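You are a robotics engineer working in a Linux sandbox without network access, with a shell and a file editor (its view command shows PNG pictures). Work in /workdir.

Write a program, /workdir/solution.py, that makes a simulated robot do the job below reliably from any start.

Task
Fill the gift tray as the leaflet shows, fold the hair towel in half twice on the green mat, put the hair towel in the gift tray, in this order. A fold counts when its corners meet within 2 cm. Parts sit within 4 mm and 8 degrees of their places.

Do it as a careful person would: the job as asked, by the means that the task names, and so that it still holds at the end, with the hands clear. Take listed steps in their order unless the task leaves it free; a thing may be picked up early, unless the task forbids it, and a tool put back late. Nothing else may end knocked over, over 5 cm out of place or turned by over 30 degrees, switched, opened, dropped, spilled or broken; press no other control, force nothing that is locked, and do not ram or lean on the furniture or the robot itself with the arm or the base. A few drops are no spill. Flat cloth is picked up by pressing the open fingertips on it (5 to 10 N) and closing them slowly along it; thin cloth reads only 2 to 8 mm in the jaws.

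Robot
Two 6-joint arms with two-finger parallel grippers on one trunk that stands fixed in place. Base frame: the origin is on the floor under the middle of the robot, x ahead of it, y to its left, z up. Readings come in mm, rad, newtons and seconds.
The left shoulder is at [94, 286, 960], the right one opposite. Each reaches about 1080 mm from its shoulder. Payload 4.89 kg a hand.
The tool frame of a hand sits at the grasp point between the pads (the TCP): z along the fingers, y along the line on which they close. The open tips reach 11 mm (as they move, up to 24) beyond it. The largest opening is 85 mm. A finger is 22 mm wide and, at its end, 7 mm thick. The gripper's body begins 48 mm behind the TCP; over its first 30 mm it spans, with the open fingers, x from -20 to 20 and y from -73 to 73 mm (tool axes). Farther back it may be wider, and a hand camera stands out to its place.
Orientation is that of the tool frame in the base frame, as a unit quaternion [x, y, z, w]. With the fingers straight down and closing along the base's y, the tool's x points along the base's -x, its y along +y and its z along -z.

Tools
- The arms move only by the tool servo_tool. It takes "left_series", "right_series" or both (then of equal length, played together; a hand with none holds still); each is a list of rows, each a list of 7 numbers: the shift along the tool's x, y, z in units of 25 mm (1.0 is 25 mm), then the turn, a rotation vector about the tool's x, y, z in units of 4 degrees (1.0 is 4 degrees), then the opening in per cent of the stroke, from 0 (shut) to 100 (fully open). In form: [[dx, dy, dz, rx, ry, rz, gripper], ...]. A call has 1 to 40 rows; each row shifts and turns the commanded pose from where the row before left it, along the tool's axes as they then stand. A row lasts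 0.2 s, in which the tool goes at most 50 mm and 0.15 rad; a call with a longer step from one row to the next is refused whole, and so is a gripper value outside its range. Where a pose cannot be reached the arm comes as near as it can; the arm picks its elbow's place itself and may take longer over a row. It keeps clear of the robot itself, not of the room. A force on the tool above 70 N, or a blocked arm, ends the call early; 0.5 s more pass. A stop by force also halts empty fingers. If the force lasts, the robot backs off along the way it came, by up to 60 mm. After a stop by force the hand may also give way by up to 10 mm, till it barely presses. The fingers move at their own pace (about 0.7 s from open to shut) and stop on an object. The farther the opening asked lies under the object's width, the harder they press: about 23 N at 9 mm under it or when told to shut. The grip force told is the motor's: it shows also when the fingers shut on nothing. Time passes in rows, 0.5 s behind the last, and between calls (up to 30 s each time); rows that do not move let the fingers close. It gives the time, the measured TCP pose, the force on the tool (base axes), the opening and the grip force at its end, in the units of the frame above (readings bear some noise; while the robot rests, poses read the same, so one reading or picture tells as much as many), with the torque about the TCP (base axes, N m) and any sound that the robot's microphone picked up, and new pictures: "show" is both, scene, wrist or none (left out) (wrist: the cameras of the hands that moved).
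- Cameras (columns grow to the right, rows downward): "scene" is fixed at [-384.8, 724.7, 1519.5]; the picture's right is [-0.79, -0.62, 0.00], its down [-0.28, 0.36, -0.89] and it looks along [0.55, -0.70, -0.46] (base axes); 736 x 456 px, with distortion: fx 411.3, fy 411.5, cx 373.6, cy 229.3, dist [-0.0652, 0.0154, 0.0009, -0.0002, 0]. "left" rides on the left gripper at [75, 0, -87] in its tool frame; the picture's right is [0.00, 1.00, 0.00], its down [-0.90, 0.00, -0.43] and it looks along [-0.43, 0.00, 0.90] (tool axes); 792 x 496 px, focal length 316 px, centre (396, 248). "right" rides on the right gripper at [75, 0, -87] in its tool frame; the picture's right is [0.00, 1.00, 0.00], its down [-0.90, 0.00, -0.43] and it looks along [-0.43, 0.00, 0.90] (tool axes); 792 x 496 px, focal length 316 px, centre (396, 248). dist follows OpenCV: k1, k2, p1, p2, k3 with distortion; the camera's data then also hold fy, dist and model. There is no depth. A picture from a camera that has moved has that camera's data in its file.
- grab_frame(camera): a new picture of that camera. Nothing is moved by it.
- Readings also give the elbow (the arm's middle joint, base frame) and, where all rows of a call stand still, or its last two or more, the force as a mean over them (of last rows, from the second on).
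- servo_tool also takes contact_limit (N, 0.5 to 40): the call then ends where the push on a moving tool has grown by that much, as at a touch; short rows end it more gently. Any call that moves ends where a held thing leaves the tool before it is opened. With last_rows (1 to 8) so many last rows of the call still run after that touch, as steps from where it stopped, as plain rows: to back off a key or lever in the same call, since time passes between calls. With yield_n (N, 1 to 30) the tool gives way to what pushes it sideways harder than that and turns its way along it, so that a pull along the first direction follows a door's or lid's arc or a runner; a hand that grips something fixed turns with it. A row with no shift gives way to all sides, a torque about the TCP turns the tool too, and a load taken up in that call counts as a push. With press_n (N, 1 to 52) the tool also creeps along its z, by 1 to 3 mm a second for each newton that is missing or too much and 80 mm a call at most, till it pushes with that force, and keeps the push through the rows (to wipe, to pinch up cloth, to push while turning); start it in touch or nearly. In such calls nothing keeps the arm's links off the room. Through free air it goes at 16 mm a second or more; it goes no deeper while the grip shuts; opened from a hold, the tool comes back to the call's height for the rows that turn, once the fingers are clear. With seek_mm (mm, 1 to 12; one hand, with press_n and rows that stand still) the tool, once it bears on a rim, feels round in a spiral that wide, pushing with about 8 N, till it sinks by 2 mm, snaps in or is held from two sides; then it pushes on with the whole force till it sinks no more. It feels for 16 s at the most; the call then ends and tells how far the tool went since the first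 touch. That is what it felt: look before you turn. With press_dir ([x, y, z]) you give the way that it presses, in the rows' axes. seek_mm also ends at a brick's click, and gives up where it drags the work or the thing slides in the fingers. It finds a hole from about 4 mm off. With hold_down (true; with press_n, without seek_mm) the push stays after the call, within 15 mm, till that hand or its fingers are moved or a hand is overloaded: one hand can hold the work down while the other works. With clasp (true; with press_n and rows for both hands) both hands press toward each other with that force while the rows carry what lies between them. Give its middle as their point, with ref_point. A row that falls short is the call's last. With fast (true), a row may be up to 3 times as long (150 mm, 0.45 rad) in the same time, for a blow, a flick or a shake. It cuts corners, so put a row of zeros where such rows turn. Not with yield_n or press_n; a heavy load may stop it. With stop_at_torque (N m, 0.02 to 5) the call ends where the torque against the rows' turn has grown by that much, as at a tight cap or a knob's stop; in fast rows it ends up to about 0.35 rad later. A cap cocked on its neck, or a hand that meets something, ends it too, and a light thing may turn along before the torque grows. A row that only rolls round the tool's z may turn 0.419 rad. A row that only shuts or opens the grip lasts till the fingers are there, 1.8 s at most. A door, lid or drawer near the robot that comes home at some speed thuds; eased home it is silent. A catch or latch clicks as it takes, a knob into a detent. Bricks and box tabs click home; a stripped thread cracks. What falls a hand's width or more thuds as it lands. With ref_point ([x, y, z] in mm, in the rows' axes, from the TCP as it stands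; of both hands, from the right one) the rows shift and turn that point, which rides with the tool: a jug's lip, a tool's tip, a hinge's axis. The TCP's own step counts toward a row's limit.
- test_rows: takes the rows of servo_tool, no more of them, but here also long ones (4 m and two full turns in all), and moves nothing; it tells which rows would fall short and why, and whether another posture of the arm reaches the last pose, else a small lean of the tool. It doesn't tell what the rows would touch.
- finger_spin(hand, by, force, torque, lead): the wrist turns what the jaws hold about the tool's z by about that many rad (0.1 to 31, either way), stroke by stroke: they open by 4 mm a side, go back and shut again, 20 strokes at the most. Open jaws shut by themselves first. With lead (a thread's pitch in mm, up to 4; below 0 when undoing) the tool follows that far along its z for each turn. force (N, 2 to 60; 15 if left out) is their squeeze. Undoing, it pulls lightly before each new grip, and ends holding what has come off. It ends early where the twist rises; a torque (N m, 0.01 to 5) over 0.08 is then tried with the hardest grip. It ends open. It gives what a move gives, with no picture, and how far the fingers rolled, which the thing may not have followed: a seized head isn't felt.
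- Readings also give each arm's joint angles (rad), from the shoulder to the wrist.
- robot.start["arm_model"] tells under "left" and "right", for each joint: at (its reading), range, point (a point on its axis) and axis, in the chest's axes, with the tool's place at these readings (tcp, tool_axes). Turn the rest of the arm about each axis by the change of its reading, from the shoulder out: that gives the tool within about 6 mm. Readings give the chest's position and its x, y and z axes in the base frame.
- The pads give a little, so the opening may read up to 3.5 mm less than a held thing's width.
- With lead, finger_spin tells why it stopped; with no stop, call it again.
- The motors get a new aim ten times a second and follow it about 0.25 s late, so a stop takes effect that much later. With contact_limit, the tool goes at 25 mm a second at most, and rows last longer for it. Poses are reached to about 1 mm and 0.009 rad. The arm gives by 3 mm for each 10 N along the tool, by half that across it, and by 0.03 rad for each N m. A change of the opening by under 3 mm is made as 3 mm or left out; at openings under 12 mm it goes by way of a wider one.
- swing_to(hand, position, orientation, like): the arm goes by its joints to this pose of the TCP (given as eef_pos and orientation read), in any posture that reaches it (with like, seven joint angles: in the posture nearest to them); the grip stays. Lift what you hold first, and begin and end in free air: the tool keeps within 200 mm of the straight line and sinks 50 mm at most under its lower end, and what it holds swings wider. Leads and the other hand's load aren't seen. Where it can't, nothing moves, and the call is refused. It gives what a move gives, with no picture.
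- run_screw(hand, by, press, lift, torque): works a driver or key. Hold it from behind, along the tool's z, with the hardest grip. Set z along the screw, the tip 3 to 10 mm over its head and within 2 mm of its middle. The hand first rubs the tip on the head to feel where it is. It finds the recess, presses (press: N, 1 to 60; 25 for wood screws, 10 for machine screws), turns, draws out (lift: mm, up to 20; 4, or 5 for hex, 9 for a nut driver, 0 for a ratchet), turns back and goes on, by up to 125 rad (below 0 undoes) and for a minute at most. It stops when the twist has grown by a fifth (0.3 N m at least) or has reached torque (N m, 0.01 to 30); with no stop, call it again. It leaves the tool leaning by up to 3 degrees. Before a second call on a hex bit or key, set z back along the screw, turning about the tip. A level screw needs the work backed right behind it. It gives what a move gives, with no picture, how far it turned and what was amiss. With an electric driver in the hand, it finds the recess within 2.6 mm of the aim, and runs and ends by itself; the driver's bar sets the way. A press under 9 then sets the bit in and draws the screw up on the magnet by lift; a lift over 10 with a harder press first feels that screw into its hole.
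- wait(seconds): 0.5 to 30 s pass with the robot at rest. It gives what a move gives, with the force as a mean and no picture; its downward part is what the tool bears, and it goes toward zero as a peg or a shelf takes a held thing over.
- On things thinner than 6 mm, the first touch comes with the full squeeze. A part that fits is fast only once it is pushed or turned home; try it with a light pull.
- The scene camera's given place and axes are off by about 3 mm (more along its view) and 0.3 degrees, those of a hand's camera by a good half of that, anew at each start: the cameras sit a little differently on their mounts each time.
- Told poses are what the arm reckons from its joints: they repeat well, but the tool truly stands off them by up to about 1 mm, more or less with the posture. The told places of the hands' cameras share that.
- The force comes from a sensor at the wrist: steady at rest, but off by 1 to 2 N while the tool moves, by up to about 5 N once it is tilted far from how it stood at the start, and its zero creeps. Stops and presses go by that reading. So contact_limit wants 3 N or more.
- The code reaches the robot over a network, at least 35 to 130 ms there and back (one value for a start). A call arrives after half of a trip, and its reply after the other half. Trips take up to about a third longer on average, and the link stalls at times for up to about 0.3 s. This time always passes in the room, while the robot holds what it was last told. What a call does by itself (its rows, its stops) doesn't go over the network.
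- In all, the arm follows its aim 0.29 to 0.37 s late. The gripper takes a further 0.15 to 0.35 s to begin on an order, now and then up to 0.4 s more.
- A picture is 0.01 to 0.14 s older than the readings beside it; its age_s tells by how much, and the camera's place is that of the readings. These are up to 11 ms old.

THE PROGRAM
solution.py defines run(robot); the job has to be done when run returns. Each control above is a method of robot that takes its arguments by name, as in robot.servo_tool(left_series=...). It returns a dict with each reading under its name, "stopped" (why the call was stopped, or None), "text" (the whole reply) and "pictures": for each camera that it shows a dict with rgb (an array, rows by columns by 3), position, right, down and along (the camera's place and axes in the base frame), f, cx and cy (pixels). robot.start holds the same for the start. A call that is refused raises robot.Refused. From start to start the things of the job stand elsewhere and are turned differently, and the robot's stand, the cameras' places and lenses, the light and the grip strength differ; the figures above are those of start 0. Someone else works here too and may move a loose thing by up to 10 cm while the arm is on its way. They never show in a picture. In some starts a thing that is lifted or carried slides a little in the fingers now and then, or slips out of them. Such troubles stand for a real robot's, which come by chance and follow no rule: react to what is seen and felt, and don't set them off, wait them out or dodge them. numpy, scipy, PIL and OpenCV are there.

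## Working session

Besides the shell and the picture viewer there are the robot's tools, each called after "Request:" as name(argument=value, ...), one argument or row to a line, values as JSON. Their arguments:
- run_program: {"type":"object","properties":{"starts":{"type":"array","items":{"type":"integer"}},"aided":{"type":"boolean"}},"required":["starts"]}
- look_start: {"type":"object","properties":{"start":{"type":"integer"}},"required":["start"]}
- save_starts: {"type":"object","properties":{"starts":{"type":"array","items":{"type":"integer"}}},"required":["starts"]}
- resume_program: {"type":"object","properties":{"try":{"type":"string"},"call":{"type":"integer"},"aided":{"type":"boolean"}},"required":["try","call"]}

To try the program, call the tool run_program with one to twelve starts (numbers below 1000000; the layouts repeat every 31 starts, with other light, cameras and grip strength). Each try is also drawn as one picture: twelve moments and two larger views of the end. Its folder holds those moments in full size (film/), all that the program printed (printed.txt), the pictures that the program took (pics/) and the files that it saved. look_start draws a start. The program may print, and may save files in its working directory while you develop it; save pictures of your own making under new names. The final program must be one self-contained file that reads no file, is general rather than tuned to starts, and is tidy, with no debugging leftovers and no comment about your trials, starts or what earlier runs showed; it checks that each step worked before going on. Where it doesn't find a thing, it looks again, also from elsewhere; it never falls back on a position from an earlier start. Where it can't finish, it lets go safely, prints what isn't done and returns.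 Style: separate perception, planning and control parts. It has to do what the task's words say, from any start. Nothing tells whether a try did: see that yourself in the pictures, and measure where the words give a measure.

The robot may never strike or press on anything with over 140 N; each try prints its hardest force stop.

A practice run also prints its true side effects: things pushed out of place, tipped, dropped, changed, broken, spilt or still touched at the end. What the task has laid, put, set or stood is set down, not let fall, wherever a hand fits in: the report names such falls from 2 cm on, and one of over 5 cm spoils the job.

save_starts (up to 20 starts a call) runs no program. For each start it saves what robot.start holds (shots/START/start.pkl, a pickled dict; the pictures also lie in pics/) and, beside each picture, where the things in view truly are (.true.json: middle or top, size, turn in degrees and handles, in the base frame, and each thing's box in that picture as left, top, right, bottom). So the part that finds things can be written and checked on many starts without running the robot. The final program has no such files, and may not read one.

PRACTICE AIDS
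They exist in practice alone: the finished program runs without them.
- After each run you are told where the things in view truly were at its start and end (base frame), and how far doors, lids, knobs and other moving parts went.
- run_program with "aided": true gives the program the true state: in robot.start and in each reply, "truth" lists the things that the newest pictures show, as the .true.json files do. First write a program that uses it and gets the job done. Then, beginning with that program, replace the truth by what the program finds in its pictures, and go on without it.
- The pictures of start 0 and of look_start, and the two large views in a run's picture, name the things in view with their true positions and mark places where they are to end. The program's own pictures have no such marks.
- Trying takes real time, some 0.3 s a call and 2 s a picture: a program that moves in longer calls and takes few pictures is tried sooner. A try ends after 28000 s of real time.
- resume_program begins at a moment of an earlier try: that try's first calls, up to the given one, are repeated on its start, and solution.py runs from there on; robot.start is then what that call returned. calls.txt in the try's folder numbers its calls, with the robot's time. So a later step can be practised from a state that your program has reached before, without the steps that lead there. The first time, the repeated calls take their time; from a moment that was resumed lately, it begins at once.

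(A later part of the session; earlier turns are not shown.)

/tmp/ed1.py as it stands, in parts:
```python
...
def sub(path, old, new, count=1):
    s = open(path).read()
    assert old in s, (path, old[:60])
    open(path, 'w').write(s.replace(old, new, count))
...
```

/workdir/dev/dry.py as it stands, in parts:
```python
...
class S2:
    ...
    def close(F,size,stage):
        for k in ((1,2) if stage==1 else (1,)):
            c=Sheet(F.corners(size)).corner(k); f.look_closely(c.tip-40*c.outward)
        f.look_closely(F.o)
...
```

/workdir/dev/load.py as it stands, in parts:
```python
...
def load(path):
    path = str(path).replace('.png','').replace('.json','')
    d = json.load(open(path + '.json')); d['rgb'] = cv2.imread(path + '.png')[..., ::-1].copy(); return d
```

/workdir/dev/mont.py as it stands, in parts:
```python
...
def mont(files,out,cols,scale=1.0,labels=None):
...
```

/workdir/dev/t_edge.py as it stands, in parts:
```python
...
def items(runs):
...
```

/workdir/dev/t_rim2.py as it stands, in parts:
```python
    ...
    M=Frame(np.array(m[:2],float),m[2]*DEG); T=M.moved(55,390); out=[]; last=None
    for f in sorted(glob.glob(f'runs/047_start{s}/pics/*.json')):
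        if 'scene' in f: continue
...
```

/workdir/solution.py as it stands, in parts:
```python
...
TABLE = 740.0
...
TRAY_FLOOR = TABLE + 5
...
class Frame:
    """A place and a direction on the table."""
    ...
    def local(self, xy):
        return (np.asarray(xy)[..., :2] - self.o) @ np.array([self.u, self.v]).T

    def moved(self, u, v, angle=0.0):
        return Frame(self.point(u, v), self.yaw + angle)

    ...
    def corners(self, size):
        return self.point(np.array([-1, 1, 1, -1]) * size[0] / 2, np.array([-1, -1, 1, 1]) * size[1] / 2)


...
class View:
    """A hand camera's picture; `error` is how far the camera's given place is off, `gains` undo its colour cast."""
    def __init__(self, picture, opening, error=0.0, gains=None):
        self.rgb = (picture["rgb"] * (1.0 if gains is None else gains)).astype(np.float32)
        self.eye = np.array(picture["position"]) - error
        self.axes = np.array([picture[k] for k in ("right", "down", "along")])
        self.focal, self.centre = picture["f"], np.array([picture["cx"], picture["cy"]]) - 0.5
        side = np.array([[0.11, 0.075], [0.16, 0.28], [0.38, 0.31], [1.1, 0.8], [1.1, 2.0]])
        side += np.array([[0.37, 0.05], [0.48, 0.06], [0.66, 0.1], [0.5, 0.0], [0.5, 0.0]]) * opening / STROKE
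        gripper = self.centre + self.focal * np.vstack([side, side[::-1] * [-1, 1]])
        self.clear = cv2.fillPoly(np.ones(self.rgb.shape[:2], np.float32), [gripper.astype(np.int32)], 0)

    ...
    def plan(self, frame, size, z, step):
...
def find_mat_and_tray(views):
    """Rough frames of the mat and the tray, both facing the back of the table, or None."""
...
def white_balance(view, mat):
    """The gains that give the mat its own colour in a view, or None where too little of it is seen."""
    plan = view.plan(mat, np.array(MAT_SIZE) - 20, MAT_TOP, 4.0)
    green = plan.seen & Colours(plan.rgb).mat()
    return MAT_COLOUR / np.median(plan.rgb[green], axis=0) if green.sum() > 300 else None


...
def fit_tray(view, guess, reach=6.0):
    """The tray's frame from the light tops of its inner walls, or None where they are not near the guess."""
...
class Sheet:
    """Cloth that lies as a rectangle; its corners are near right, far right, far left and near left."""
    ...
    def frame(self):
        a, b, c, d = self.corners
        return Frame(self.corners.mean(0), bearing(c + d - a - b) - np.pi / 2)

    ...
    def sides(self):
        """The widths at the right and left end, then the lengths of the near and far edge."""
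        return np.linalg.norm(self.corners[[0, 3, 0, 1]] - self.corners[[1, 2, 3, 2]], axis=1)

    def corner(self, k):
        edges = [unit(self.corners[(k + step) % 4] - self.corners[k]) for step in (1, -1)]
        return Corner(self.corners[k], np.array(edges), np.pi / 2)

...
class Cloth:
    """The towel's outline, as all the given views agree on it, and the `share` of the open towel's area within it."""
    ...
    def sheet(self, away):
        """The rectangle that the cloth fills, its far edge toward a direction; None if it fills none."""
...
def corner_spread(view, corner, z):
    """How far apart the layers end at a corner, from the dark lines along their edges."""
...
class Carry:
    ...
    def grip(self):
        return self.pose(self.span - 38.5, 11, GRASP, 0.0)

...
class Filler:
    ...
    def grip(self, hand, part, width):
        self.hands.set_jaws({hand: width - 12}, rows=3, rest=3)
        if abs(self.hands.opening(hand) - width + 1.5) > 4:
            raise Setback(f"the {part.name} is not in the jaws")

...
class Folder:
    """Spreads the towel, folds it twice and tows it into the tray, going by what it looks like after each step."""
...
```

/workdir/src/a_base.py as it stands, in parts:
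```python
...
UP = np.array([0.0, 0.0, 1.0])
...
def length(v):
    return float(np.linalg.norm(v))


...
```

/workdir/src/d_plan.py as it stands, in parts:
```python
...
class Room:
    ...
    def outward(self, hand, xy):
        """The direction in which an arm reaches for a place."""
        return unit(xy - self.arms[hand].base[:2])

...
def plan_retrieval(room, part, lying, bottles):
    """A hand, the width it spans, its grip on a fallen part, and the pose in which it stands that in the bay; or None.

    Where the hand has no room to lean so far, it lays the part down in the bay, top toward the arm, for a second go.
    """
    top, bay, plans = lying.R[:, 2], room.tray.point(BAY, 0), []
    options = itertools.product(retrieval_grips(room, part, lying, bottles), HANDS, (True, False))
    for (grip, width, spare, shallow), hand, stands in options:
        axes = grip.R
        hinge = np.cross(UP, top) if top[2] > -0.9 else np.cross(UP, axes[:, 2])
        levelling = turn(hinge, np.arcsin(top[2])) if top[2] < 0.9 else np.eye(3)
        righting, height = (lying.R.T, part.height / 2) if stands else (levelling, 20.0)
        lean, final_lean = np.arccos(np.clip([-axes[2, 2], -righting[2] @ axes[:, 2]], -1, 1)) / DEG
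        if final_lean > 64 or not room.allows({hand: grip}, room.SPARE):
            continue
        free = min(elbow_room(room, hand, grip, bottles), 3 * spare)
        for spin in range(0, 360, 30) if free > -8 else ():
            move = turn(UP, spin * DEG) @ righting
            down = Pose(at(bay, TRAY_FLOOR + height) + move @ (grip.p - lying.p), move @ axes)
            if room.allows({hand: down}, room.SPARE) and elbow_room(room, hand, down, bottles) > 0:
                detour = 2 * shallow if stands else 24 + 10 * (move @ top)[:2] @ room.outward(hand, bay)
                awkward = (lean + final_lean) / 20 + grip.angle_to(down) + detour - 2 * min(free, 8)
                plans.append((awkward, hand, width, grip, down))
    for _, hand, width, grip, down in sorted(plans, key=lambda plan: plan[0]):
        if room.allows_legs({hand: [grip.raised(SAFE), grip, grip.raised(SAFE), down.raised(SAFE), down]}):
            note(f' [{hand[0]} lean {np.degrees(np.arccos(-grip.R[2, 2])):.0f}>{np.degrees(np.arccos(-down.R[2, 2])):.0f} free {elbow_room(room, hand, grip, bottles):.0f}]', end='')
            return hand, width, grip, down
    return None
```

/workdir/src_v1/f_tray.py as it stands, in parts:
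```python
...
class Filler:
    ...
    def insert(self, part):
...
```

```bash
cd /workdir && cat src/d_plan2.py
```

```text
# Openings in mm with which a pinch takes the top layer of two, a single layer, and both layers of two.
NIP, PINCH, GRASP = 26.0, 47.0, 52.0


def finger_depth(axes, opening):
    """How far the lowest corner of the fingertips is under the grasp point."""
    return float(np.abs(axes[2]) @ [11, opening / 2 + 7, FINGER_TIP])


def fingertips(xy, height, axes, opening=4.0):
    """The pose that has the fingertips over a point, their lowest corner at a height above the table."""
    return Pose(at(xy - FINGER_TIP * axes[:2, 2], TABLE + height + finger_depth(axes, opening)), axes)


def drawn_back(pose, distance, rise):
    """A pose that is higher and farther back from where the leaning fingers point."""
    return pose.shifted(at(-distance * unit(pose.R[:2, 2]), rise))


def pressed(grip):
    """The lowest pose to which a hand may go when it feels for the cloth."""
    return grip.raised(MAT_TOP + finger_depth(grip.R, PINCH) - 6)


def descents(grips):
    return {h: [grip.raised(SAFE), pressed(grip)] for h, grip in grips.items()}


def plan_place(mat):
    """The place for the open towel: across the robot, on the mat, and as near to the middle of the reach as it can be.

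    Where that is across the mat as well, it lies between the table's front edge and the leaflet.
    """
    square = mat if abs(wrap(mat.yaw)) < 55 * DEG else mat.moved(16, 0).facing([1.0, 0.0], np.pi / 2)
    extent = np.abs(mat.facing(square.u, np.pi / 2).local(mat.corners(MAT_SIZE))).max(0)
    slack = np.maximum(extent - [TOWEL_WIDTH / 2, TOWEL_LENGTH / 2 + 6], 0)
    return square.moved(*np.clip(square.local([793.0, 0.0]), -slack, [slack[0], 0]))


@dataclass
class Spreading:
    """A hand's part in lifting the towel by two corners and trailing it on to a place, away (1) or back (-1)."""
    hand: str
    grip: Pose
    axes: np.ndarray
    place: Frame
    sense: float

    def way(self, half):
        """Where the towel is stretched, where the trailing starts, and the trailing itself."""
        profile = [(-50 * self.sense, 320), (-176, 252), (-150, 236), (-94, 198), (88, 25), (114, 10)]
        return [fingertips(self.place.point(self.sense * u, SIDE[self.hand] * half), height, self.axes)
                for u, height in profile]

    def legs(self, half):
        """The whole way, from above the grip, for hands that start twice `half` apart."""
        above = self.grip.raised(SAFE)
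        return [above, pressed(self.grip), above, *self.way(half)[:2], self.way(half)[0], *self.way(195)]


def times_held(xy, held):
    """In how many rounds on end the corner at a place was held; `held` pairs the last round's places with counts."""
    return max((times for place, times in held if length(place - xy) < 90), default=0)


def corner_pairs(cloth, place, held, missed):
    """Pairs of the outline's tips, left one first, those likeliest to span an uppermost long edge first."""
    def doubt(pair):
        left, right = (corner.tip for corner in pair)
        span = abs(length(left - right) - TOWEL_LENGTH) + 100 * (abs(length(left - right) - TOWEL_WIDTH) < 25)
        blunt = sum(max(corner.angle / DEG - 105, 0) for corner in pair)
        misses = sum(length(tip - xy) < 50 for tip in (left, right) for xy in missed)
        striped = max(cloth.stripe_between(left, right) - 0.4, 0) / 0.6
        times = times_held(left, held), times_held(right, held)
        stale = all(times) * (200 - 150 * striped) + np.interp(times, (1, 2, 3), (0, 150, 400)).sum()
        return span + 2.5 * blunt + 100 * misses + stale - (90 + 600 * max(cloth.share - 0.65, 0)) * striped

    pairs = itertools.combinations(sorted(cloth.tips(), key=lambda corner: -place.local(corner.tip)[1]), 2)
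    return sorted(((left, right) for left, right in pairs if length(left.tip - right.tip) > 150), key=doubt)


def spreadings(room, place, sense, hand, corner, partner):
    """A hand's workable ways to take a corner, the best first: upright and shutting along the edge to be held."""
    along, across = sorted(corner.edges, key=lambda edge: -edge @ (partner.tip - corner.tip))
    inward = unit(along + unit(along + across) * (1.3 if corner.angle > 70 * DEG else 9))
    spots = corner.tip + np.outer([31, 42, 55, 70], inward)
    spot = spots[np.argmax(room.mat.local(spots)[:, 0] > TABLE_EDGE + 16)]
    lining_up = wrap(place.yaw - SIDE[hand] * np.pi / 2 - bearing(along))
    half = min(length(corner.tip - partner.tip) / 2 - 28, 160)
    failures = collections.Counter()
    turns = itertools.product((0, 20, -20, 45, -45, 70, -70, 90), (0, 14, -14, 26, -26, 38, -38, -48), (0, 180))
    for twist, tilt, about in sorted(turns, key=lambda t: abs(t[0]) + abs(t[1]) + t[2] / 20):
        yaw = bearing(along) + (SIDE[hand] * 90 + twist + about) * DEG
        grip = fingertips(spot, 2, tool_axes(yaw, tilt * DEG), PINCH)
        if not (failures[twist, about] < 2 and room.has_footing(grip)
                and room.allows_tracks(descents({hand: grip}), spare=room.SPARE)):
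            continue
        for lean, aside in itertools.product((20, 32, 44, 54), (0, 25, -25, 55, 80)):
            axes = swing(heading(place.yaw + SIDE[hand] * aside * DEG), lean * DEG) @ tool_axes(yaw + lining_up)
            spreading = Spreading(hand, grip, axes, place, sense)
            if room.allows_legs({hand: spreading.legs(half)}):
                yield spreading
                break
        else:
            failures[twist, about] += 1


def plan_opening(room, place, pairs):
    """Both hands' parts for the first pair of corners that can be lifted, and half their distance at the start.

    The held edge is laid down on the side where it was picked up, or else it would stay turned over as a flap.
    """
    for left, right in pairs:
        side = np.sign(leftward(right.tip - left.tip) @ (left.outward + right.outward))
        for sense in (side, -side):
            options = [itertools.islice(spreadings(room, place, sense, *choice), 5)
                       for choice in (("left", left, right), ("right", right, left))]
            for both in itertools.product(*options):
                half = min(length(both[0].grip.p - both[1].grip.p) / 2, 160)
                if room.allows_legs({spreading.hand: spreading.legs(half) for spreading in both}):
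                    return both, half
    return None


def lengthwise_ways(room, sheet, strip, hand, askew):
    """A hand's workable ways from the middle of a short edge up, and down again to leave a strip; the easiest first.

    The pinch is made some degrees askew. That shifts one half along the other, against what the second fold does.
    """
    start = sheet.frame.facing(unit(strip.u - [0.5, 0]) if abs(strip.u @ sheet.frame.u) < 0.5 else strip.u)
    across, along = start.local((sheet.corners[2:] if hand == "left" else sheet.corners[:2]).mean(0))
    side = np.sign(along)
    slack = side * np.clip((TOWEL_LENGTH - sheet.sides[2:].mean()) / 2, 0, 6)
    swivel, top = wrap(strip.yaw - start.yaw), strip.point(114, 0)
    turning = [(Frame(start.o + share * (top - start.o), start.yaw + share * swivel), 170, 16 + 9 * share, 0)
               for share in np.arange(0, 1, 12 * DEG / abs(swivel))] if abs(swivel) > DEG else []
    laying = [(strip.moved(u, 0), height, roll, 0) for u, height, roll in
              ((114, 148, 25), (65, 121, 30), (28, 86, 38), (-34, 23, 48), (-54, 5.5, 50))]
    path = [(start, 7, 0, 1), (start.moved(5, 0), 97, 14, 0.45), *turning, *laying]

    def awkward(share, first, last, about):
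        """For a share of the full roll, the tilts at the start and at the end, and the camera's side."""
        return 60 * (1 - share) + abs(first - 5) + abs(last - first) / 4 + abs(last - 5) / 2 + about / 60

    def pose(stage, share, first, last, about):
        frame, height, roll, skew = stage
        yaw = frame.yaw + (skew * askew - side * 90) * DEG
        tilt = np.interp(roll, (14, 25 if turning else 38), (first, last)) * DEG
        axes = swing(frame.u, share * roll * DEG) @ swing(heading(yaw), tilt) @ tool_axes(yaw + about * DEG)
        return fingertips(frame.point(across + 5.5 - 6 * share, along - 28 * side + slack * (roll > 0)), height, axes)

    options = itertools.product((1.0, 0.8, 0.6, 0.4), range(-32, 25, 8), range(-40, 41, 8), (0, 180))
    for option in sorted(options, key=lambda option: (awkward(*option), option)):
        if all(room.allows({hand: pose(path[k], *option)}, room.SPARE) for k in (0, -1, -5)):
            way = [pose(stage, *option) for stage in path]
            legs = descents({hand: way[0]}), {hand: way + [drawn_back(way[-1], 45, 84)]}
            if room.has_footing(way[0]) and room.allows_legs(*legs):
                yield awkward(*option), way


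def strip_places(room, sheet):
    """Where on the mat the towel may be laid when folded once, its left end toward the tray; the best first."""
    if sheet.frame.u @ room.mat.u > 0.7:
        aside = -26 - room.mat.local(sheet.frame.o)[1]
        strips = [sheet.frame.moved(u, v) for u in range(-65, 86, 25) for v in (0, aside)]
    else:
        strips = [room.mat.moved(u, v) for u in range(49, 98, 16) for v in (16, 24, 31)]
    places = []
    for strip in strips:
        corners = strip.moved(4, 0).corners((TOWEL_WIDTH / 2 + 16, TOWEL_LENGTH + 20))
        on_mat = room.mat.holds(strip.o, np.subtract(MAT_SIZE, TOWEL_WIDTH / 2 + 4))
        sequel = on_mat and plan_crosswise_fold(room, Sheet(corners))
        if sequel:
            off_lane, shift = room.tray.local(strip.o)[0] - BAY, sheet.frame.local(strip.o)[1]
            places.append((2 * sequel.awkward + abs(off_lane) / 8 + abs(shift) / 20, strip))
    return sorted(places, key=lambda place: place[0])


def plan_lengthwise_fold(room, sheet, askew):
    """Both hands' ways and the frame of the strip that they leave, or None."""
    best = (np.inf, None)
    for trouble, strip in strip_places(room, sheet)[:12]:
        options = [itertools.islice(lengthwise_ways(room, sheet, strip, hand, askew), 3) for hand in HANDS]
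        for left, right in itertools.product(*options) if trouble < best[0] else []:
            ways, awkward = {"left": left[1], "right": right[1]}, trouble + left[0] + right[0]
            if awkward < best[0] and room.allows_legs(descents({h: way[0] for h, way in ways.items()}), ways):
                best = (awkward, (ways, strip))
    note(' F1', best[1] and room.mat.local(best[1][1].o).round(), round(best[0], 1), end='')
    return best[1]


@dataclass
class Carry:
    """A hand's way to carry the strip's left end over to the right one, whose outer corner is the frame's."""
    hand: str
    frame: Frame
    span: float
    about: float
    first: float  # degrees that the fingers lean across the strip at the start,
    last: float  # and at the end
    roll: float  # degrees that they come to lean the way they go, to reach the right end,
    onset: float  # beginning so far from it

    SHORT, HOP, FARTHEST = 104.0, 4.0, 44.0

    @property
    def awkward(self):
        return abs(self.first) + abs(self.last - self.first) + self.roll / 3 + self.onset / 10

    @property
    def grip(self):
        return self.pose(self.span - 38.5, 11, GRASP, 0.0)

    def pose(self, v, height, opening=10.0, share=1.0):
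        """The fingertips so far from the right end, after a share of the way over."""
        frame, tilt = self.frame, self.first + share * (self.last - self.first)
        roll = self.roll * np.clip(1 - v / self.onset, 0, 1) ** 1.5
        axes = swing(-frame.v, roll * DEG) @ swing(frame.u, tilt * DEG) @ tool_axes(frame.yaw + self.about)
        return fingertips(frame.point(-34 + 3 * share, v), height, axes, opening)

    def arc(self, further=0.0):
        angles = np.linspace(0, np.pi, 13)[1:]
        shares = (1 - np.cos(angles)) / 2
        places = np.interp(shares, (0, 1), (self.span - 38.5, self.SHORT)) - further
        heights = 11 + 23 * shares + 90 * np.sin(angles)
        return [self.pose(v, height, share=share) for v, height, share in zip(places, heights, shares)]

    def hop(self, further):
        """The arc's last part over again, that much further on; pulled along low, the whole towel would slide."""
        return self.arc(further)[-4:]

    def away(self):
        return [self.pose(v, height, 50) for v, height in ((0, 34), (-8, 74), (-8, 134))]


def plan_crosswise_fold(room, strip):
    """The least awkward way to carry one end of the strip over to the other, or None."""
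    left, right = strip.corners[2], strip.corners[1]
    frame = Frame(right, bearing(left - right) - np.pi / 2)
    options = itertools.product(room.nearest(strip.frame.o), (0, np.pi), (0, 12, -12, 22, 32), (0, 12, 22, 32),
                                (0, 12, 22, 28, 34, 42), (130, 230))
    carries = [Carry(hand, frame, length(left - right), *leans) for hand, *leans in options]
    for carry in sorted(carries, key=lambda carry: carry.awkward):
        hand, way = carry.hand, carry.arc() + carry.hop(Carry.FARTHEST + 2 * STRIPE) + carry.away()
        if (room.has_footing(carry.grip) and room.allows_tracks({hand: [pressed(carry.grip), *carry.away()]})
                and room.allows_legs(descents({hand: carry.grip}), {hand: way})):
            note_f2[:] = [hand[0], carry.first, carry.last, carry.roll, round(carry.about), carry.onset]
            return carry
    return None


def plan_sweep(room, frame):
    """A hand and the way on which its spread fingertips brush just over the folded towel, out to its open end."""
    profile = (140, 60), (140, 30), (85, 30), (40, 38), (-5, 38), (-5, 90)
    for tilt, hand, side in itertools.product((0, -15, 15, -30, 30), room.nearest(frame.o), (1, -1)):
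        axes = swing(frame.v, tilt * DEG) @ tool_axes(frame.yaw + side * np.pi / 2)
        way = [fingertips(frame.point(-58, v), height, axes) for v, height in profile]
        if room.allows_legs({hand: [way[0].raised(SAFE), *way]}):
            return hand, way
    return None


def spatula(yaw, roll, tilt=0.0):
    """Fingers that shut along a heading and point back along it by `roll`, so that one lies under the other."""
    return swing(heading(yaw), -roll * DEG) @ tool_axes(yaw - np.pi / 2, tilt * DEG)


def towing(spine, tray, lane, first, tilt, roll):
    """Ways that tow the folded towel by its spine: up to the tray's side, over its wall, down in the bay, and away."""
    gate = tray.point(lane, -185)
    run = length(gate - spine.o)
    lead_in = gate - 0.4 * run * tray.v + 0.12 * ((gate - spine.o) @ tray.u) * tray.u
    handles = [spine.o, spine.point(0, 0.1 * run), lead_in, gate]
    approach, tail = [], spine.point(0, -120)
    for share in np.linspace(0, 1, 11)[1:]:
        head = ([1, 3, 3, 1] * share ** np.arange(4) * (1 - share) ** np.arange(3, -1, -1)) @ handles
        tail = head - 120 * unit(head - tail)
        rise = max(0.0, 2 * share - 1)
        approach.append(Pose(at(head, TABLE + 50 + 45 * rise),
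                             spatula(bearing(head - tail), 45 * (1 - rise), np.interp(share, (0, 0.5), (first, tilt)))))
    along = tray.yaw + np.pi / 2
    over = [Pose(at(tray.point(lane, v), TABLE + 95), spatula(along, 0, tilt)) for v in (-100, 82)]
    down, *out = (Pose(at(tray.point(lane, v), TRAY_FLOOR + height), spatula(along, roll, tilt / 2))
                  for v, height in ((64, 38), (82, 66), (95, 135)))
    return approach, over, [down], out


def plan_stowing(room, packet, tray):
    """A hand, its pose just before the folded towel's spine, and the ways that tow it into the bay.

    The towel hangs askew where the fingers come to lean more than when they took it, so they keep that much aside.
    """
    spine = Frame(packet.corners[2:].mean(0), packet.frame.yaw)
    options = itertools.product((35, 30, 25, 20), (0, 10, 16), (0, 10, 20, 30), (1.1, 0.5, 0), HANDS)
    for roll, first, tilt, aside, hand in options:
        ready = Pose(at(spine.point(0, 20), MAT_TOP + 42), spatula(spine.yaw + np.pi / 2, 45, first))
        ways = towing(spine, tray, BAY - aside * (tilt - first), first, tilt, roll)
        taking = [ready.shifted(at(-v * spine.v, -z)) for v, z in ((0, 16), (39, 23))]
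        if room.allows_legs({hand: [ready.raised(SAFE), *taking]}, *({hand: way} for way in ways)):
            note(f' tow {hand[0]}{first},{tilt},{roll},{aside}', end='')
            return hand, ready, ways
    return None


def plan_slide(room, start, goal):
    """A hand, and the poses between which its spread fingers push the cloth from one frame to another."""
    for tilt, hand, about in itertools.product((0, 15, 30), room.nearest((start.o + goal.o) / 2), (0, 180)):
        axes = tool_axes(start.yaw + about * DEG, (-1) ** (about > 0) * tilt * DEG)
        first = Pose(at(start.o, TABLE + 75), axes)
        last = Pose(at(goal.o, TABLE + 75), turn(UP, wrap(goal.yaw - start.yaw)) @ axes)
        if room.allows_legs(descents({hand: first}), {hand: [pressed(last), last.raised(SAFE)]}):
            return hand, first, last
    raise Setback("the towel is out of reach")


def plan_trailing(room, hand, start, place):
    """A way on which one hand lifts the towel till it hangs free and then trails it on to a place; or None."""
    onward, facing = unit(place.o - start.p[:2]), bearing(-start.R[:, 0])
    ends = [(0, 190), (0, -190), (80, 170), (80, -170), (-70, 170), (-70, -170), (100, 0), (-70, 0)]
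    lines = sorted((place.point(*end) - place.o for end in ends), key=lambda line: unit(line) @ onward < -0.4)
    for line, height, lean, turned in itertools.product(lines, (420, 300), (0, 20, 35, 50), (0, 45, -45, 90, -90, 180)):
        axes = swing(room.outward(hand, place.o), lean * DEG) @ tool_axes(facing + turned * DEG)
        high = Pose(at(start.p[:2] - 60 * room.outward(hand, start.p[:2]), TABLE + height), axes)
        way = [start.raised(max(start.p[2], SAFE)), high,
               fingertips(place.o - 0.8 * line, height, axes), fingertips(place.o + line, 25, axes)]
        if room.allows({hand: way[-1]}, room.SPARE) and room.allows_legs({hand: way}):
            return way
    return None


def plan_fetching(room, cloth, place, missed):
    """A hand and a grip, at a corner if it can be, from which it can trail the towel on to a place."""
    spots = sorted(cloth.inner_spots(), key=lambda spot: sum(length(spot - xy) < 40 for xy in missed))
    for spot, lean, turned in itertools.product(spots, (0, 15, 30), (0, 90, -90, 45, -45)):
        for hand in room.nearest((spot + place.o) / 2):
            axes = swing(room.outward(hand, spot), lean * DEG) @ tool_axes(place.yaw + turned * DEG)
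            grip = fingertips(spot, 2, axes, PINCH)
            if (room.has_footing(grip) and room.allows_legs(descents({hand: grip}))
                    and plan_trailing(room, hand, grip, place)):
                return hand, grip
    raise Setback("the towel is out of reach")
```

```bash
cd /workdir && cat > /tmp/e1.py <<'E'
exec(open('/tmp/ed5.py').read().split("P='src/b_see")[0])
P='src/d_plan.py'
sub(P,"hinge = np.cross(UP, top) if top[2] > -0.9 else np.cross(UP, axes[:, 2])","hinge = np.cross(UP, top if top[2] > -0.9 else axes[:, 2] + 0.01 * axes[:, 0])")
sub(P,"detour = 2 * shallow if stands else 24 + 10 * (move @ top)[:2] @ room.outward(hand, bay)","detour = 2 * shallow if stands else second_go + 10 * (move @ top)[:2] @ room.outward(hand, bay)")
sub(P,"""    options = itertools.product(retrieval_grips""","""    second_go = 60 if length(lying.p[:2] - bay) < 30 else 24
    options = itertools.product(retrieval_grips""")
E
python3 /tmp/e1.py && bash dev/b.sh dev/cfg.py dev/x2.py && (timeout 500 python3 dev/t_ret3.py 2>&1 | grep -v Warn | grep -v arccos); cat dev/t_close.py; ls runs/*/close.pkl | sed 's/_start.*//' | uniq -c; nproc
```

```text
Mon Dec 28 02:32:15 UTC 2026
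0 flat by gel:40[llean0>0free10] up0.0 j4 1s | lean17:50[llean18>1free5] up1.0 j1 1s | lean43:28[llean42>1free14] up1.0 j9 1s | lean44:50[llean36>8free10] up1.0 j4 0s | flat outside:50[llean0>0free22] up0.0 j14 1s | end outside:28[llean30>60free20] up1.0 j5 1s | bay flat:50[llean60>30free21] up1.0 j55 0s | bay flat2:40[llean0>0free53] up0.0 j58 1s | bay upside:NONE 0s | pocket upside:NONE 0s
7 flat by gel:40[llean0>0free10] up0.0 j4 0s | lean17:50[llean18>1free5] up1.0 j1 1s | lean43:28[llean42>1free14] up1.0 j9 1s | lean44:50[llean42>2free13] up1.0 j4 0s | flat outside:50[llean0>0free22] up0.0 j14 1s | end outside:28[llean30>60free20] up1.0 j5 1s | bay flat:50[llean30>60free20] up1.0 j55 0s | bay flat2:50[llean0>nanfree53] up-0.0 j72 1s | bay upside:NONE 0s | pocket upside:NONE 0s
17 flat by gel:40[llean0>0free10] up0.0 j4 1s | lean17:50[llean18>1free5] up1.0 j1 2s | lean43:28[llean42>1free14] up1.0 j9 1s | lean44:50[rlean42>2free13] up1.0 j4 1s | flat outside:50[llean30>60free9] up1.0 j6 1s | end outside:28[llean42>48free13] up1.0 j6 1s | bay flat:50[llean30>60free20] up1.0 j55 1s | bay flat2:50[llean0>0free53] up0.0 j72 1s | bay upside:NONE 0s | pocket upside:NONE 0s
20 flat by gel:40[llean0>0free10] up0.0 j4 1s | lean17:50[llean12>5free3] up1.0 j1 2s | lean43:28[rlean42>1free14] up1.0 j9 1s | lean44:50[llean42>2free13] up1.0 j4 1s | flat outside:50[llean30>60free9] up1.0 j6 1s | end outside:28[llean42>48free13] up1.0 j6 1s | bay flat:50[llean30>60free20] up1.0 j55 1s | bay flat2:50[llean30>60free16] up1.0 j64 1s | bay upside:NONE 0s | pocket upside:NONE 0s
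"""t_close.py [-c cols] [-s scale] FOLDS RUN... : top views of the close-ups"""
import sys,glob,pickle; sys.path.insert(0,'dev')
exec(open('solution.py').read()); note=lambda *a,**k:None
from mont import mont
def closes(run):
    for r in sorted(glob.glob(f'runs/{run}')):
        try: L=pickle.load(open(r+'/close.pkl','rb'))
        except Exception: continue
        for k,(folds,pics,c,err,gains,R,mat,tray,last) in enumerate(L):
            (h,p),=pics.items()
            yield r.split('/')[-1].replace('start','')+f'.{k}',folds,View(p,0,R[h]@err[h],gains.get(h)),c,Frame(**mat),Frame(**tray)
if __name__=='__main__':
    a=sys.argv[1:]; o=dict(s=1.0,c=4)
    while a[0][0]=='-': o[a[0][1]]=float(a[1]); a=a[2:]
    want=int(a[0]); ims=[];Ls=[]
    for run in a[1:]:
        for name,folds,v,c,mat,tray in closes(run):
            if folds!=want: continue
            C=Cloth([v],mat,MAT_TOP+8,lambda xy:np.ones(xy.shape[:-1],bool))
            if folds==3: F=tray.moved(BAY,0)
            else:
                ce,sz,an=cv2.minAreaRect(np.float32(C.outline)); F=Frame(np.array(ce),(an+90*(sz[0]>sz[1]))*DEG).facing(mat.u)
            size={1:(200,470),2:(200,270),3:(220,290)}[folds]; step=0.7
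            P=v.plan(F,size,MAT_TOP+6*2**min(folds,2)+3*(folds==3),step); im=np.clip(P.rgb*P.seen[...,None],0,255).astype(np.uint8)[::-1,::-1,::-1].copy()
            px=lambda p:((np.array(size[::-1])/2-F.local(p)[...,::-1])/step).round().astype(np.int32)
            for k,p in enumerate(c): cv2.circle(im,tuple(px(p)),3,(0,0,255),1); cv2.putText(im,str(k),tuple(px(p)+[5,4]),0,0.4,(255,0,0),1)
            ims.append(im);Ls.append(name)
    mont(ims,'view/a.png',int(o['c']),o['s'],Ls)
     11 runs/039
      1 runs/048
      1 runs/049
     10 runs/050
      1 runs/051
      9 runs/052
     12 runs/053
      1 runs/054
      1 runs/055
     12 runs/056
     12 runs/057
2
```

```bash
cd /workdir && cat > /tmp/e1.py <<'E'
exec(open('/tmp/ed5.py').read().split("P='src/b_see")[0])
P='src/d_plan.py'
sub(P,"else axes[:, 2] + 0.01 * axes[:, 0])","else 0.01 * axes[:, 0] - axes[:, 2])")
sub(P,"""            note(f' [{hand[0]} lean {np.degrees(np.arccos(-grip.R[2, 2])):.0f}>{np.degrees(np.arccos(-down.R[2, 2])):.0f}""","""            note(f' [{hand[0]} lean {np.degrees(np.arccos(min(1,-grip.R[2, 2]))):.0f}>{np.degrees(np.arccos(min(1,-down.R[2, 2]))):.0f}""")
E
python3 /tmp/e1.py && bash dev/b.sh dev/cfg.py dev/x2.py && (timeout 500 python3 dev/t_ret3.py 2>&1 | sed 's/.*bay flat2/bay flat2/')
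cat > dev/t_cal.py <<'E'
"""stage-2/3 close-ups with truth: readings against true corner spread"""
import sys,glob,pickle; sys.path.insert(0,'dev')
exec(open('solution.py').read())
G=[]
def note(*a,**k): G.append(a[0])
def entries(runs, stages):
  for run in runs:
    for r in sorted(glob.glob(f'runs/{run}_*')):
        try: L=pickle.load(open(r+'/close.pkl','rb'))
        except Exception: continue
        for k,(st,pics,c,err,gains,R,mat,tray,last) in enumerate(L):
            if st not in stages or c is None or np.shape(last)!=(4,2): continue
            (h,p),=pics.items()
            yield r.split('/')[-1].replace('start','')+f'.{k}',st,View(p,0,R[h]@err[h],gains.get(h)),np.array(c),Sheet(np.array(last)),Frame(**mat),Frame(**tray)
if __name__=='__main__':
  for name,st,v,c,sh,mat,tray in entries(sys.argv[2:],[int(sys.argv[1])]):
    K=Frame(sh.corners[1],sh.frame.yaw); q=K.local(c[np.argsort(c[:,2])]); S=max(length(a-b) for a in q for b in q); G.clear()
    g=corner_spread(v,sh.corner(1),Folder.CHECKS[st][2])
    print(f'{name:12} S{S:4.1f} g{g:4.1f}{G[0]:8} L{sh.sides.round().astype(int).tolist()}',q.round().astype(int).tolist())
E
python3 dev/t_cal.py 3 052 053 056 057 | sed 's/, /,/g' | sort -k2,2
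```

```text
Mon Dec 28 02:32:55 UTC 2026
bay flat2:40[llean0>0free53] up0.0 j58 1s | bay upside:28[llean60>30free26] up-0.0 j66 0s | pocket upside:50[llean42>48free10] up-0.0 j3 0s
bay flat2:50[llean0>0free53] up-0.0 j72 1s | bay upside:28[llean60>30free26] up-0.0 j66 0s | pocket upside:50[llean42>48free10] up-0.0 j3 0s
bay flat2:50[llean0>0free53] up0.0 j72 1s | bay upside:28[llean30>60free25] up-0.0 j66 0s | pocket upside:50[llean42>48free10] up-0.0 j3 0s
bay flat2:50[llean30>60free16] up1.0 j64 1s | bay upside:28[llean30>60free25] up-0.0 j66 0s | pocket upside:50[llean42>48free10] up-0.0 j3 0s
056_906.3    S 9.5 g 4.5 e0,4    L[152,141,209,214] [[-11,8],[-8,-1],[-9,1],[-8,8]]
056_919.3    S10.0 g 5.0 e0,5    L[145,138,208,219] [[-8,13],[-5,4],[-9,3],[-9,11]]
052_787.4    S12.2 g 9.5 e0,10   L[144,131,198,225] [[-11,17],[-7,10],[-9,7],[-10,20]]
057_947.3    S13.4 g 6.0 e0,6    L[148,143,206,219] [[-10,15],[-4,3],[-9,8],[-7,15]]
052_779.4    S13.5 g 7.5 e0,8    L[149,135,209,215] [[-8,12],[-6,4],[-12,3],[-15,14]]
057_978.3    S13.5 g 7.0 e0,7    L[153,135,210,220] [[-18,14],[-12,4],[-8,6],[-10,14]]
053_819.4    S14.1 g12.5 e0,12   L[144,137,208,217] [[-11,7],[-7,0],[-11,-1],[-9,13]]
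057_940.3    S14.3 g10.5 e0,10   L[148,137,203,223] [[-13,19],[-5,14],[-12,6],[-9,20]]
056_927.3    S14.4 g11.5 e0,12   L[153,136,209,224] [[-24,19],[-18,8],[-17,6],[-17,20]]
053_816.4    S14.6 g10.5 e0,10   L[156,136,208,225] [[-17,16],[-13,8],[-13,6],[-10,20]]
057_954.3    S14.6 g 9.5 e0,10   L[146,137,206,215] [[-11,8],[-6,-1],[-6,-1],[-2,13]]
057_932.3    S15.3 g 8.5 e0,8    L[146,145,207,223] [[-14,17],[-10,2],[-12,12],[-12,15]]
057_936.7    S15.3 g10.0 e0,10   L[147,141,211,204] [[-13,2],[-3,-4],[-10,-13],[-9,2]]
053_825.4    S15.5 g11.5 e0,12   L[150,130,204,223] [[-13,14],[-11,3],[-10,4],[-8,18]]
053_811.4    S15.7 g11.5 e0,12   L[153,143,209,222] [[-17,17],[-14,6],[-10,3],[-12,17]]
056_907.3    S15.8 g12.0 e0,12   L[151,140,205,227] [[-13,21],[-14,16],[-8,6],[-7,21]]
056_903.3    S16.0 g 8.5 e0,8    L[148,144,203,223] [[-10,19],[-11,3],[-11,14],[-11,17]]
056_835.3    S16.2 g12.0 e0,12   L[158,138,206,202] [[-18,-1],[-16,-13],[-12,-16],[-11,0]]
056_902.3    S16.3 g12.0 e0,12   L[142,139,206,219] [[-5,17],[-7,1],[-6,14],[-6,17]]
056_913.9    S16.5 g13.5 e0,14   L[152,131,203,217] [[-13,11],[-11,2],[-7,-1],[-4,15]]
057_979.7    S16.6 g12.5 e0,12   L[142,142,210,223] [[-5,16],[-12,1],[-7,13],[-8,16]]
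053_789.4    S16.8 g14.5 e6,13   L[142,142,203,221] [[-3,16],[-8,0],[-6,11],[-13,15]]
052_780.4    S17.0 g12.5 e0,12   L[151,132,206,221] [[-17,11],[-13,5],[-12,3],[-11,20]]
052_795.4    S17.0 g14.0 e0,14   L[155,136,209,222] [[-16,19],[-13,9],[-12,8],[-10,25]]
052_803.7    S17.0 g10.8 e6,9    L[146,144,203,208] [[-17,7],[-11,-8],[-11,3],[-18,4]]
053_823.6    S17.1 g13.0 e0,13   L[157,141,208,228] [[-23,23],[-18,18],[-17,7],[-15,21]]
056_911.6    S17.1 g 9.0 e0,9    L[151,144,212,209] [[-26,10],[-19,5],[-11,3],[-11,14]]
056_913.3    S17.1 g15.5 e0,16   L[147,139,209,226] [[-9,16],[-8,7],[-7,3],[-5,20]]
056_908.3    S17.5 g12.5 e0,12   L[150,140,211,224] [[-16,17],[-10,5],[-12,2],[-8,18]]
056_904.7    S18.4 g13.5 e0,14   L[154,140,195,213] [[-20,10],[-15,-1],[-10,11],[-10,17]]
057_985.3    S18.7 g14.0 e0,14   L[158,146,206,228] [[-21,20],[-17,4],[-11,18],[-12,22]]
057_931.7    S19.0 g12.0 e0,12   L[154,141,200,214] [[-20,14],[-16,-2],[-14,16],[-14,17]]
057_948.7    S19.0 g15.0 e0,15   L[145,141,205,221] [[-11,18],[-11,2],[-7,15],[-10,21]]
057_936.3    S20.2 g18.5 e0,18   L[156,146,203,226] [[-17,15],[-14,5],[-15,14],[-12,25]]
057_964.3    S20.2 g15.0 e0,15   L[149,139,207,221] [[-22,15],[-19,3],[-11,11],[-9,20]]
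053_826.4    S20.5 g17.0 e0,17   L[145,140,212,219] [[-12,10],[-8,1],[-9,8],[-9,21]]
057_933.3    S21.0 g16.5 e0,16   L[143,141,208,222] [[-8,13],[-9,0],[-8,13],[-10,21]]
053_829.4    S22.1 g19.5 e0,20   L[152,142,207,225] [[-15,19],[-13,5],[-12,15],[-13,27]]
053_809.4    S23.1 g18.0 e0,18   L[155,139,208,220] [[-20,14],[-18,2],[-15,11],[-14,25]]
052_783.4    S23.2 g20.5 e0,20   L[144,139,208,226] [[-10,14],[-10,1],[-8,11],[-8,24]]
057_979.3    S23.3 g16.0 e0,16   L[154,138,210,218] [[-17,11],[-16,-1],[-9,10],[-7,20]]
052_784.4    S24.1 g20.5 e0,20   L[150,139,211,219] [[-17,13],[-12,1],[-9,14],[-11,25]]
057_931.3    S25.2 g20.5 e0,20   L[158,139,203,212] [[-26,10],[-21,0],[-15,9],[-15,24]]
056_904.3    S25.3 g17.0 e0,17   L[159,141,206,217] [[-19,6],[-15,-1],[-13,6],[-7,23]]
052_782.8    S39.1 g 9.0 e0,9    L[150,136,225,228] [[-9,-5],[-19,33],[-16,25],[-7,8]]
```

```bash
cd /workdir && cat dev/load.py dev/mont.py; for s in 1014 1018; do tail -4 runs/063_start$s/printed.txt; ls runs/063_start$s/pics | tail -12 | tr '\n' ' '; done; ls runs/063_start1014/film; grep -l -i "own_corners\|corners" -r runs/063_start1014 --include=*.txt --include=*.json | head
```

```text
import json, cv2, numpy as np
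def load(path):
    path = str(path).replace('.png','').replace('.json','')
    d = json.load(open(path + '.json')); d['rgb'] = cv2.imread(path + '.png')[..., ::-1].copy(); return d
import sys,cv2,numpy as np
def mont(files,out,cols,scale=1.0,labels=None):
    ims=[cv2.imread(f) if isinstance(f,str) else f for f in files]
    h=max(i.shape[0] for i in ims);w=max(i.shape[1] for i in ims)
    w2,h2=int(w*scale),int(h*scale)
    rows=(len(ims)+cols-1)//cols
    M=np.zeros((rows*h2,cols*w2,3),np.uint8)
    for k,i in enumerate(ims):
        j=cv2.resize(i,None,fx=scale,fy=scale,interpolation=cv2.INTER_AREA if scale<1 else cv2.INTER_CUBIC)[:h2,:w2]
        j=j.copy()
        if labels: cv2.putText(j,str(labels[k]),(4,16),0,0.55,(0,0,0),3);cv2.putText(j,str(labels[k]),(4,16),0,0.55,(255,255,255),1)
        r,c=divmod(k,cols);M[r*h2:r*h2+j.shape[0],c*w2:c*w2+j.shape[1]]=j
    cv2.imwrite(out,M)
if __name__=='__main__':
    out,cols,scale=sys.argv[1],int(sys.argv[2]),float(sys.argv[3])
    fs=sys.argv[4:]
    mont(fs,out,cols,scale,[f.replace('/pics/','/').replace('.png','')[-28:] for f in fs])
Folded once: the towel's edges are 7 mm apart at its corners.
Folded twice: the towel's edges are 13 mm apart at its corners.
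In the tray: the towel's edges are 13 mm apart at its corners.
Done.
186_right.json 186_right.png 188_left.json 188_left.png 202_left.json 202_left.png 204_left.json 204_left.png 206_left.json 206_left.png 208_left.json 208_left.png Folded once: the towel's edges are 6 mm apart at its corners.
Folded twice: the towel's edges are 11 mm apart at its corners.
In the tray: the towel's edges are 12 mm apart at its corners.
Done.
222_right.json 222_right.png 224_left.json 224_left.png 237_left.json 237_left.png 239_left.json 239_left.png 241_left.json 241_left.png 244_left.json 244_left.png 00_0s.png
01_21s.png
02_47s.png
03_66s.png
04_87s.png
05_108s.png
06_139s.png
07_172s.png
08_206s.png
09_252s.png
10_315s.png
11_371s.png
runs/063_start1014/printed.txt
```

```bash
cd /workdir && cat > dev/t_fin.py <<'E'
"""final close-ups of unaided runs"""
import sys,glob,pickle; sys.path.insert(0,'dev')
exec(open('solution.py').read()); G=[]
def note(*a,**k): G.append(a[0])
from load import load; from mont import mont
def final(r):
    fs=sorted(glob.glob(r+'/pics/*.json'),key=lambda f:int(f.split('/')[-1].split('_')[0])); fs=[f for f in fs if 'scene' not in f and 'true' not in f]
    first=[f for f in fs if not f.split('/')[-1].startswith('000')][:2]
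    mat,tray=find_mat_and_tray([View(load(f),0) for f in first])
    gains={f.split('_')[-1]:white_balance(View(load(f),0),mat) for f in first}
    V=lambda f:View(load(f),0,0.0,gains[f.split('_')[-1]])
    for k in range(len(fs)-1,0,-1):
        if abs(load(fs[k])['position'][2]-TABLE-240)<4: break
    close,trayv,insp=V(fs[k]),V(fs[k-1]),V(fs[k-2])
    tray=fit_tray(trayv,tray,18.) or tray
    sh=Cloth([insp],mat,tray).sheet(tray.u)
    return close,insp,sh,tray
if __name__=='__main__':
    ims=[];L=[]
    for r in sys.argv[1:]:
        r='runs/'+r.replace('_','_start'); v,insp,sh,tray=final(r); G.clear(); z=TRAY_FLOOR+16
        g=corner_spread(v,sh.corner(1),z); K=Frame(sh.corners[1],sh.frame.yaw).moved(-35,25)
        P=v.plan(K,(110,90),z,0.25); im=np.clip(P.rgb*P.seen[...,None],0,255).astype(np.uint8)[::-1,::-1,::-1].copy()
        for d in range(0,31,10): cv2.line(im,(int((70-d)*4),0),(int((70-d)*4),50),(0,0,255),1)
        ims.append(im); L.append(f'{r[-4:]} g{g:.1f} {sh.sides.round().astype(int).tolist()}'); print(L[-1],G)
    mont(ims,'view/a.png',4,1.0,L)
E
rm -f view/a.png; python3 dev/t_fin.py 063_1014 063_1018 063_1022 063_1012 063_1013 063_1015 063_1016 063_1017
```

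```text
1014 g13.5 [149, 135, 206, 230] [' e0,14']
1018 g12.0 [152, 135, 210, 227] [' e0,12']Traceback (most recent call last):
  File "/workdir/dev/t_fin.py", line 22, in <module>
    g=corner_spread(v,sh.corner(1),z); K=Frame(sh.corners[1],sh.frame.yaw).moved(-35,25)
                      ^^^^^^^^^
AttributeError: 'NoneType' object has no attribute 'corner'
```

```bash
cd /workdir && rm -f view/a.png; python3 dev/t_fin.py 063_1014 063_1018 063_1012 063_1013 063_1015 063_1016 063_1017 063_1020 2>&1 | tail -12; ls view/a.png
```

```text
1018 g12.0 [152, 135, 210, 227] [' e0,12']
1012 g6.0 [145, 135, 204, 218] [' e0,6']
1013 g9.0 [150, 139, 209, 219] [' e0,9']
1015 g6.5 [147, 137, 213, 219] [' e0,6']
Traceback (most recent call last):
  File "/workdir/dev/t_fin.py", line 21, in <module>
    r='runs/'+r.replace('_','_start'); v,insp,sh,tray=final(r); G.clear(); z=TRAY_FLOOR+16
                                                      ~~~~~^^^
  File "/workdir/dev/t_fin.py", line 9, in final
    mat,tray=find_mat_and_tray([View(load(f),0) for f in first])
    ^^^^^^^^
TypeError: cannot unpack non-iterable NoneType objectls: cannot access 'view/a.png': No such file or directory
```

```bash
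cd /workdir && python3 - <<'E'
s=open('dev/t_fin.py').read()
s=s.replace("        r='runs/'+r.replace('_','_start'); v,insp,sh,tray=final(r); G.clear(); z=TRAY_FLOOR+16","        r='runs/'+r.replace('_','_start'); G.clear(); z=TRAY_FLOOR+16\n        try: v,insp,sh,tray=final(r); sh.corners\n        except Exception: print(r,'skip'); continue")
open('dev/t_fin.py','w').write(s)
E
rm -f view/a.png; python3 dev/t_fin.py 063_1014 063_1018 063_1012 063_1013 063_1015 063_1017 063_1019 063_1020 063_1021 063_1023 2>&1 | tail -12; ls view/a.png
```

```text
1014 g13.5 [149, 135, 206, 230] [' e0,14']
1018 g12.0 [152, 135, 210, 227] [' e0,12']
1012 g6.0 [145, 135, 204, 218] [' e0,6']
1013 g9.0 [150, 139, 209, 219] [' e0,9']
1015 g6.5 [147, 137, 213, 219] [' e0,6']
1017 g12.5 [151, 138, 212, 202] [' e0,12']
1019 g9.5 [140, 135, 205, 217] [' e0,10']
1020 g12.0 [150, 138, 199, 203] [' e0,12']
1021 g10.0 [149, 135, 206, 222] [' e0,10']
1023 g9.0 [147, 137, 201, 222] [' e0,9']
view/a.png
```

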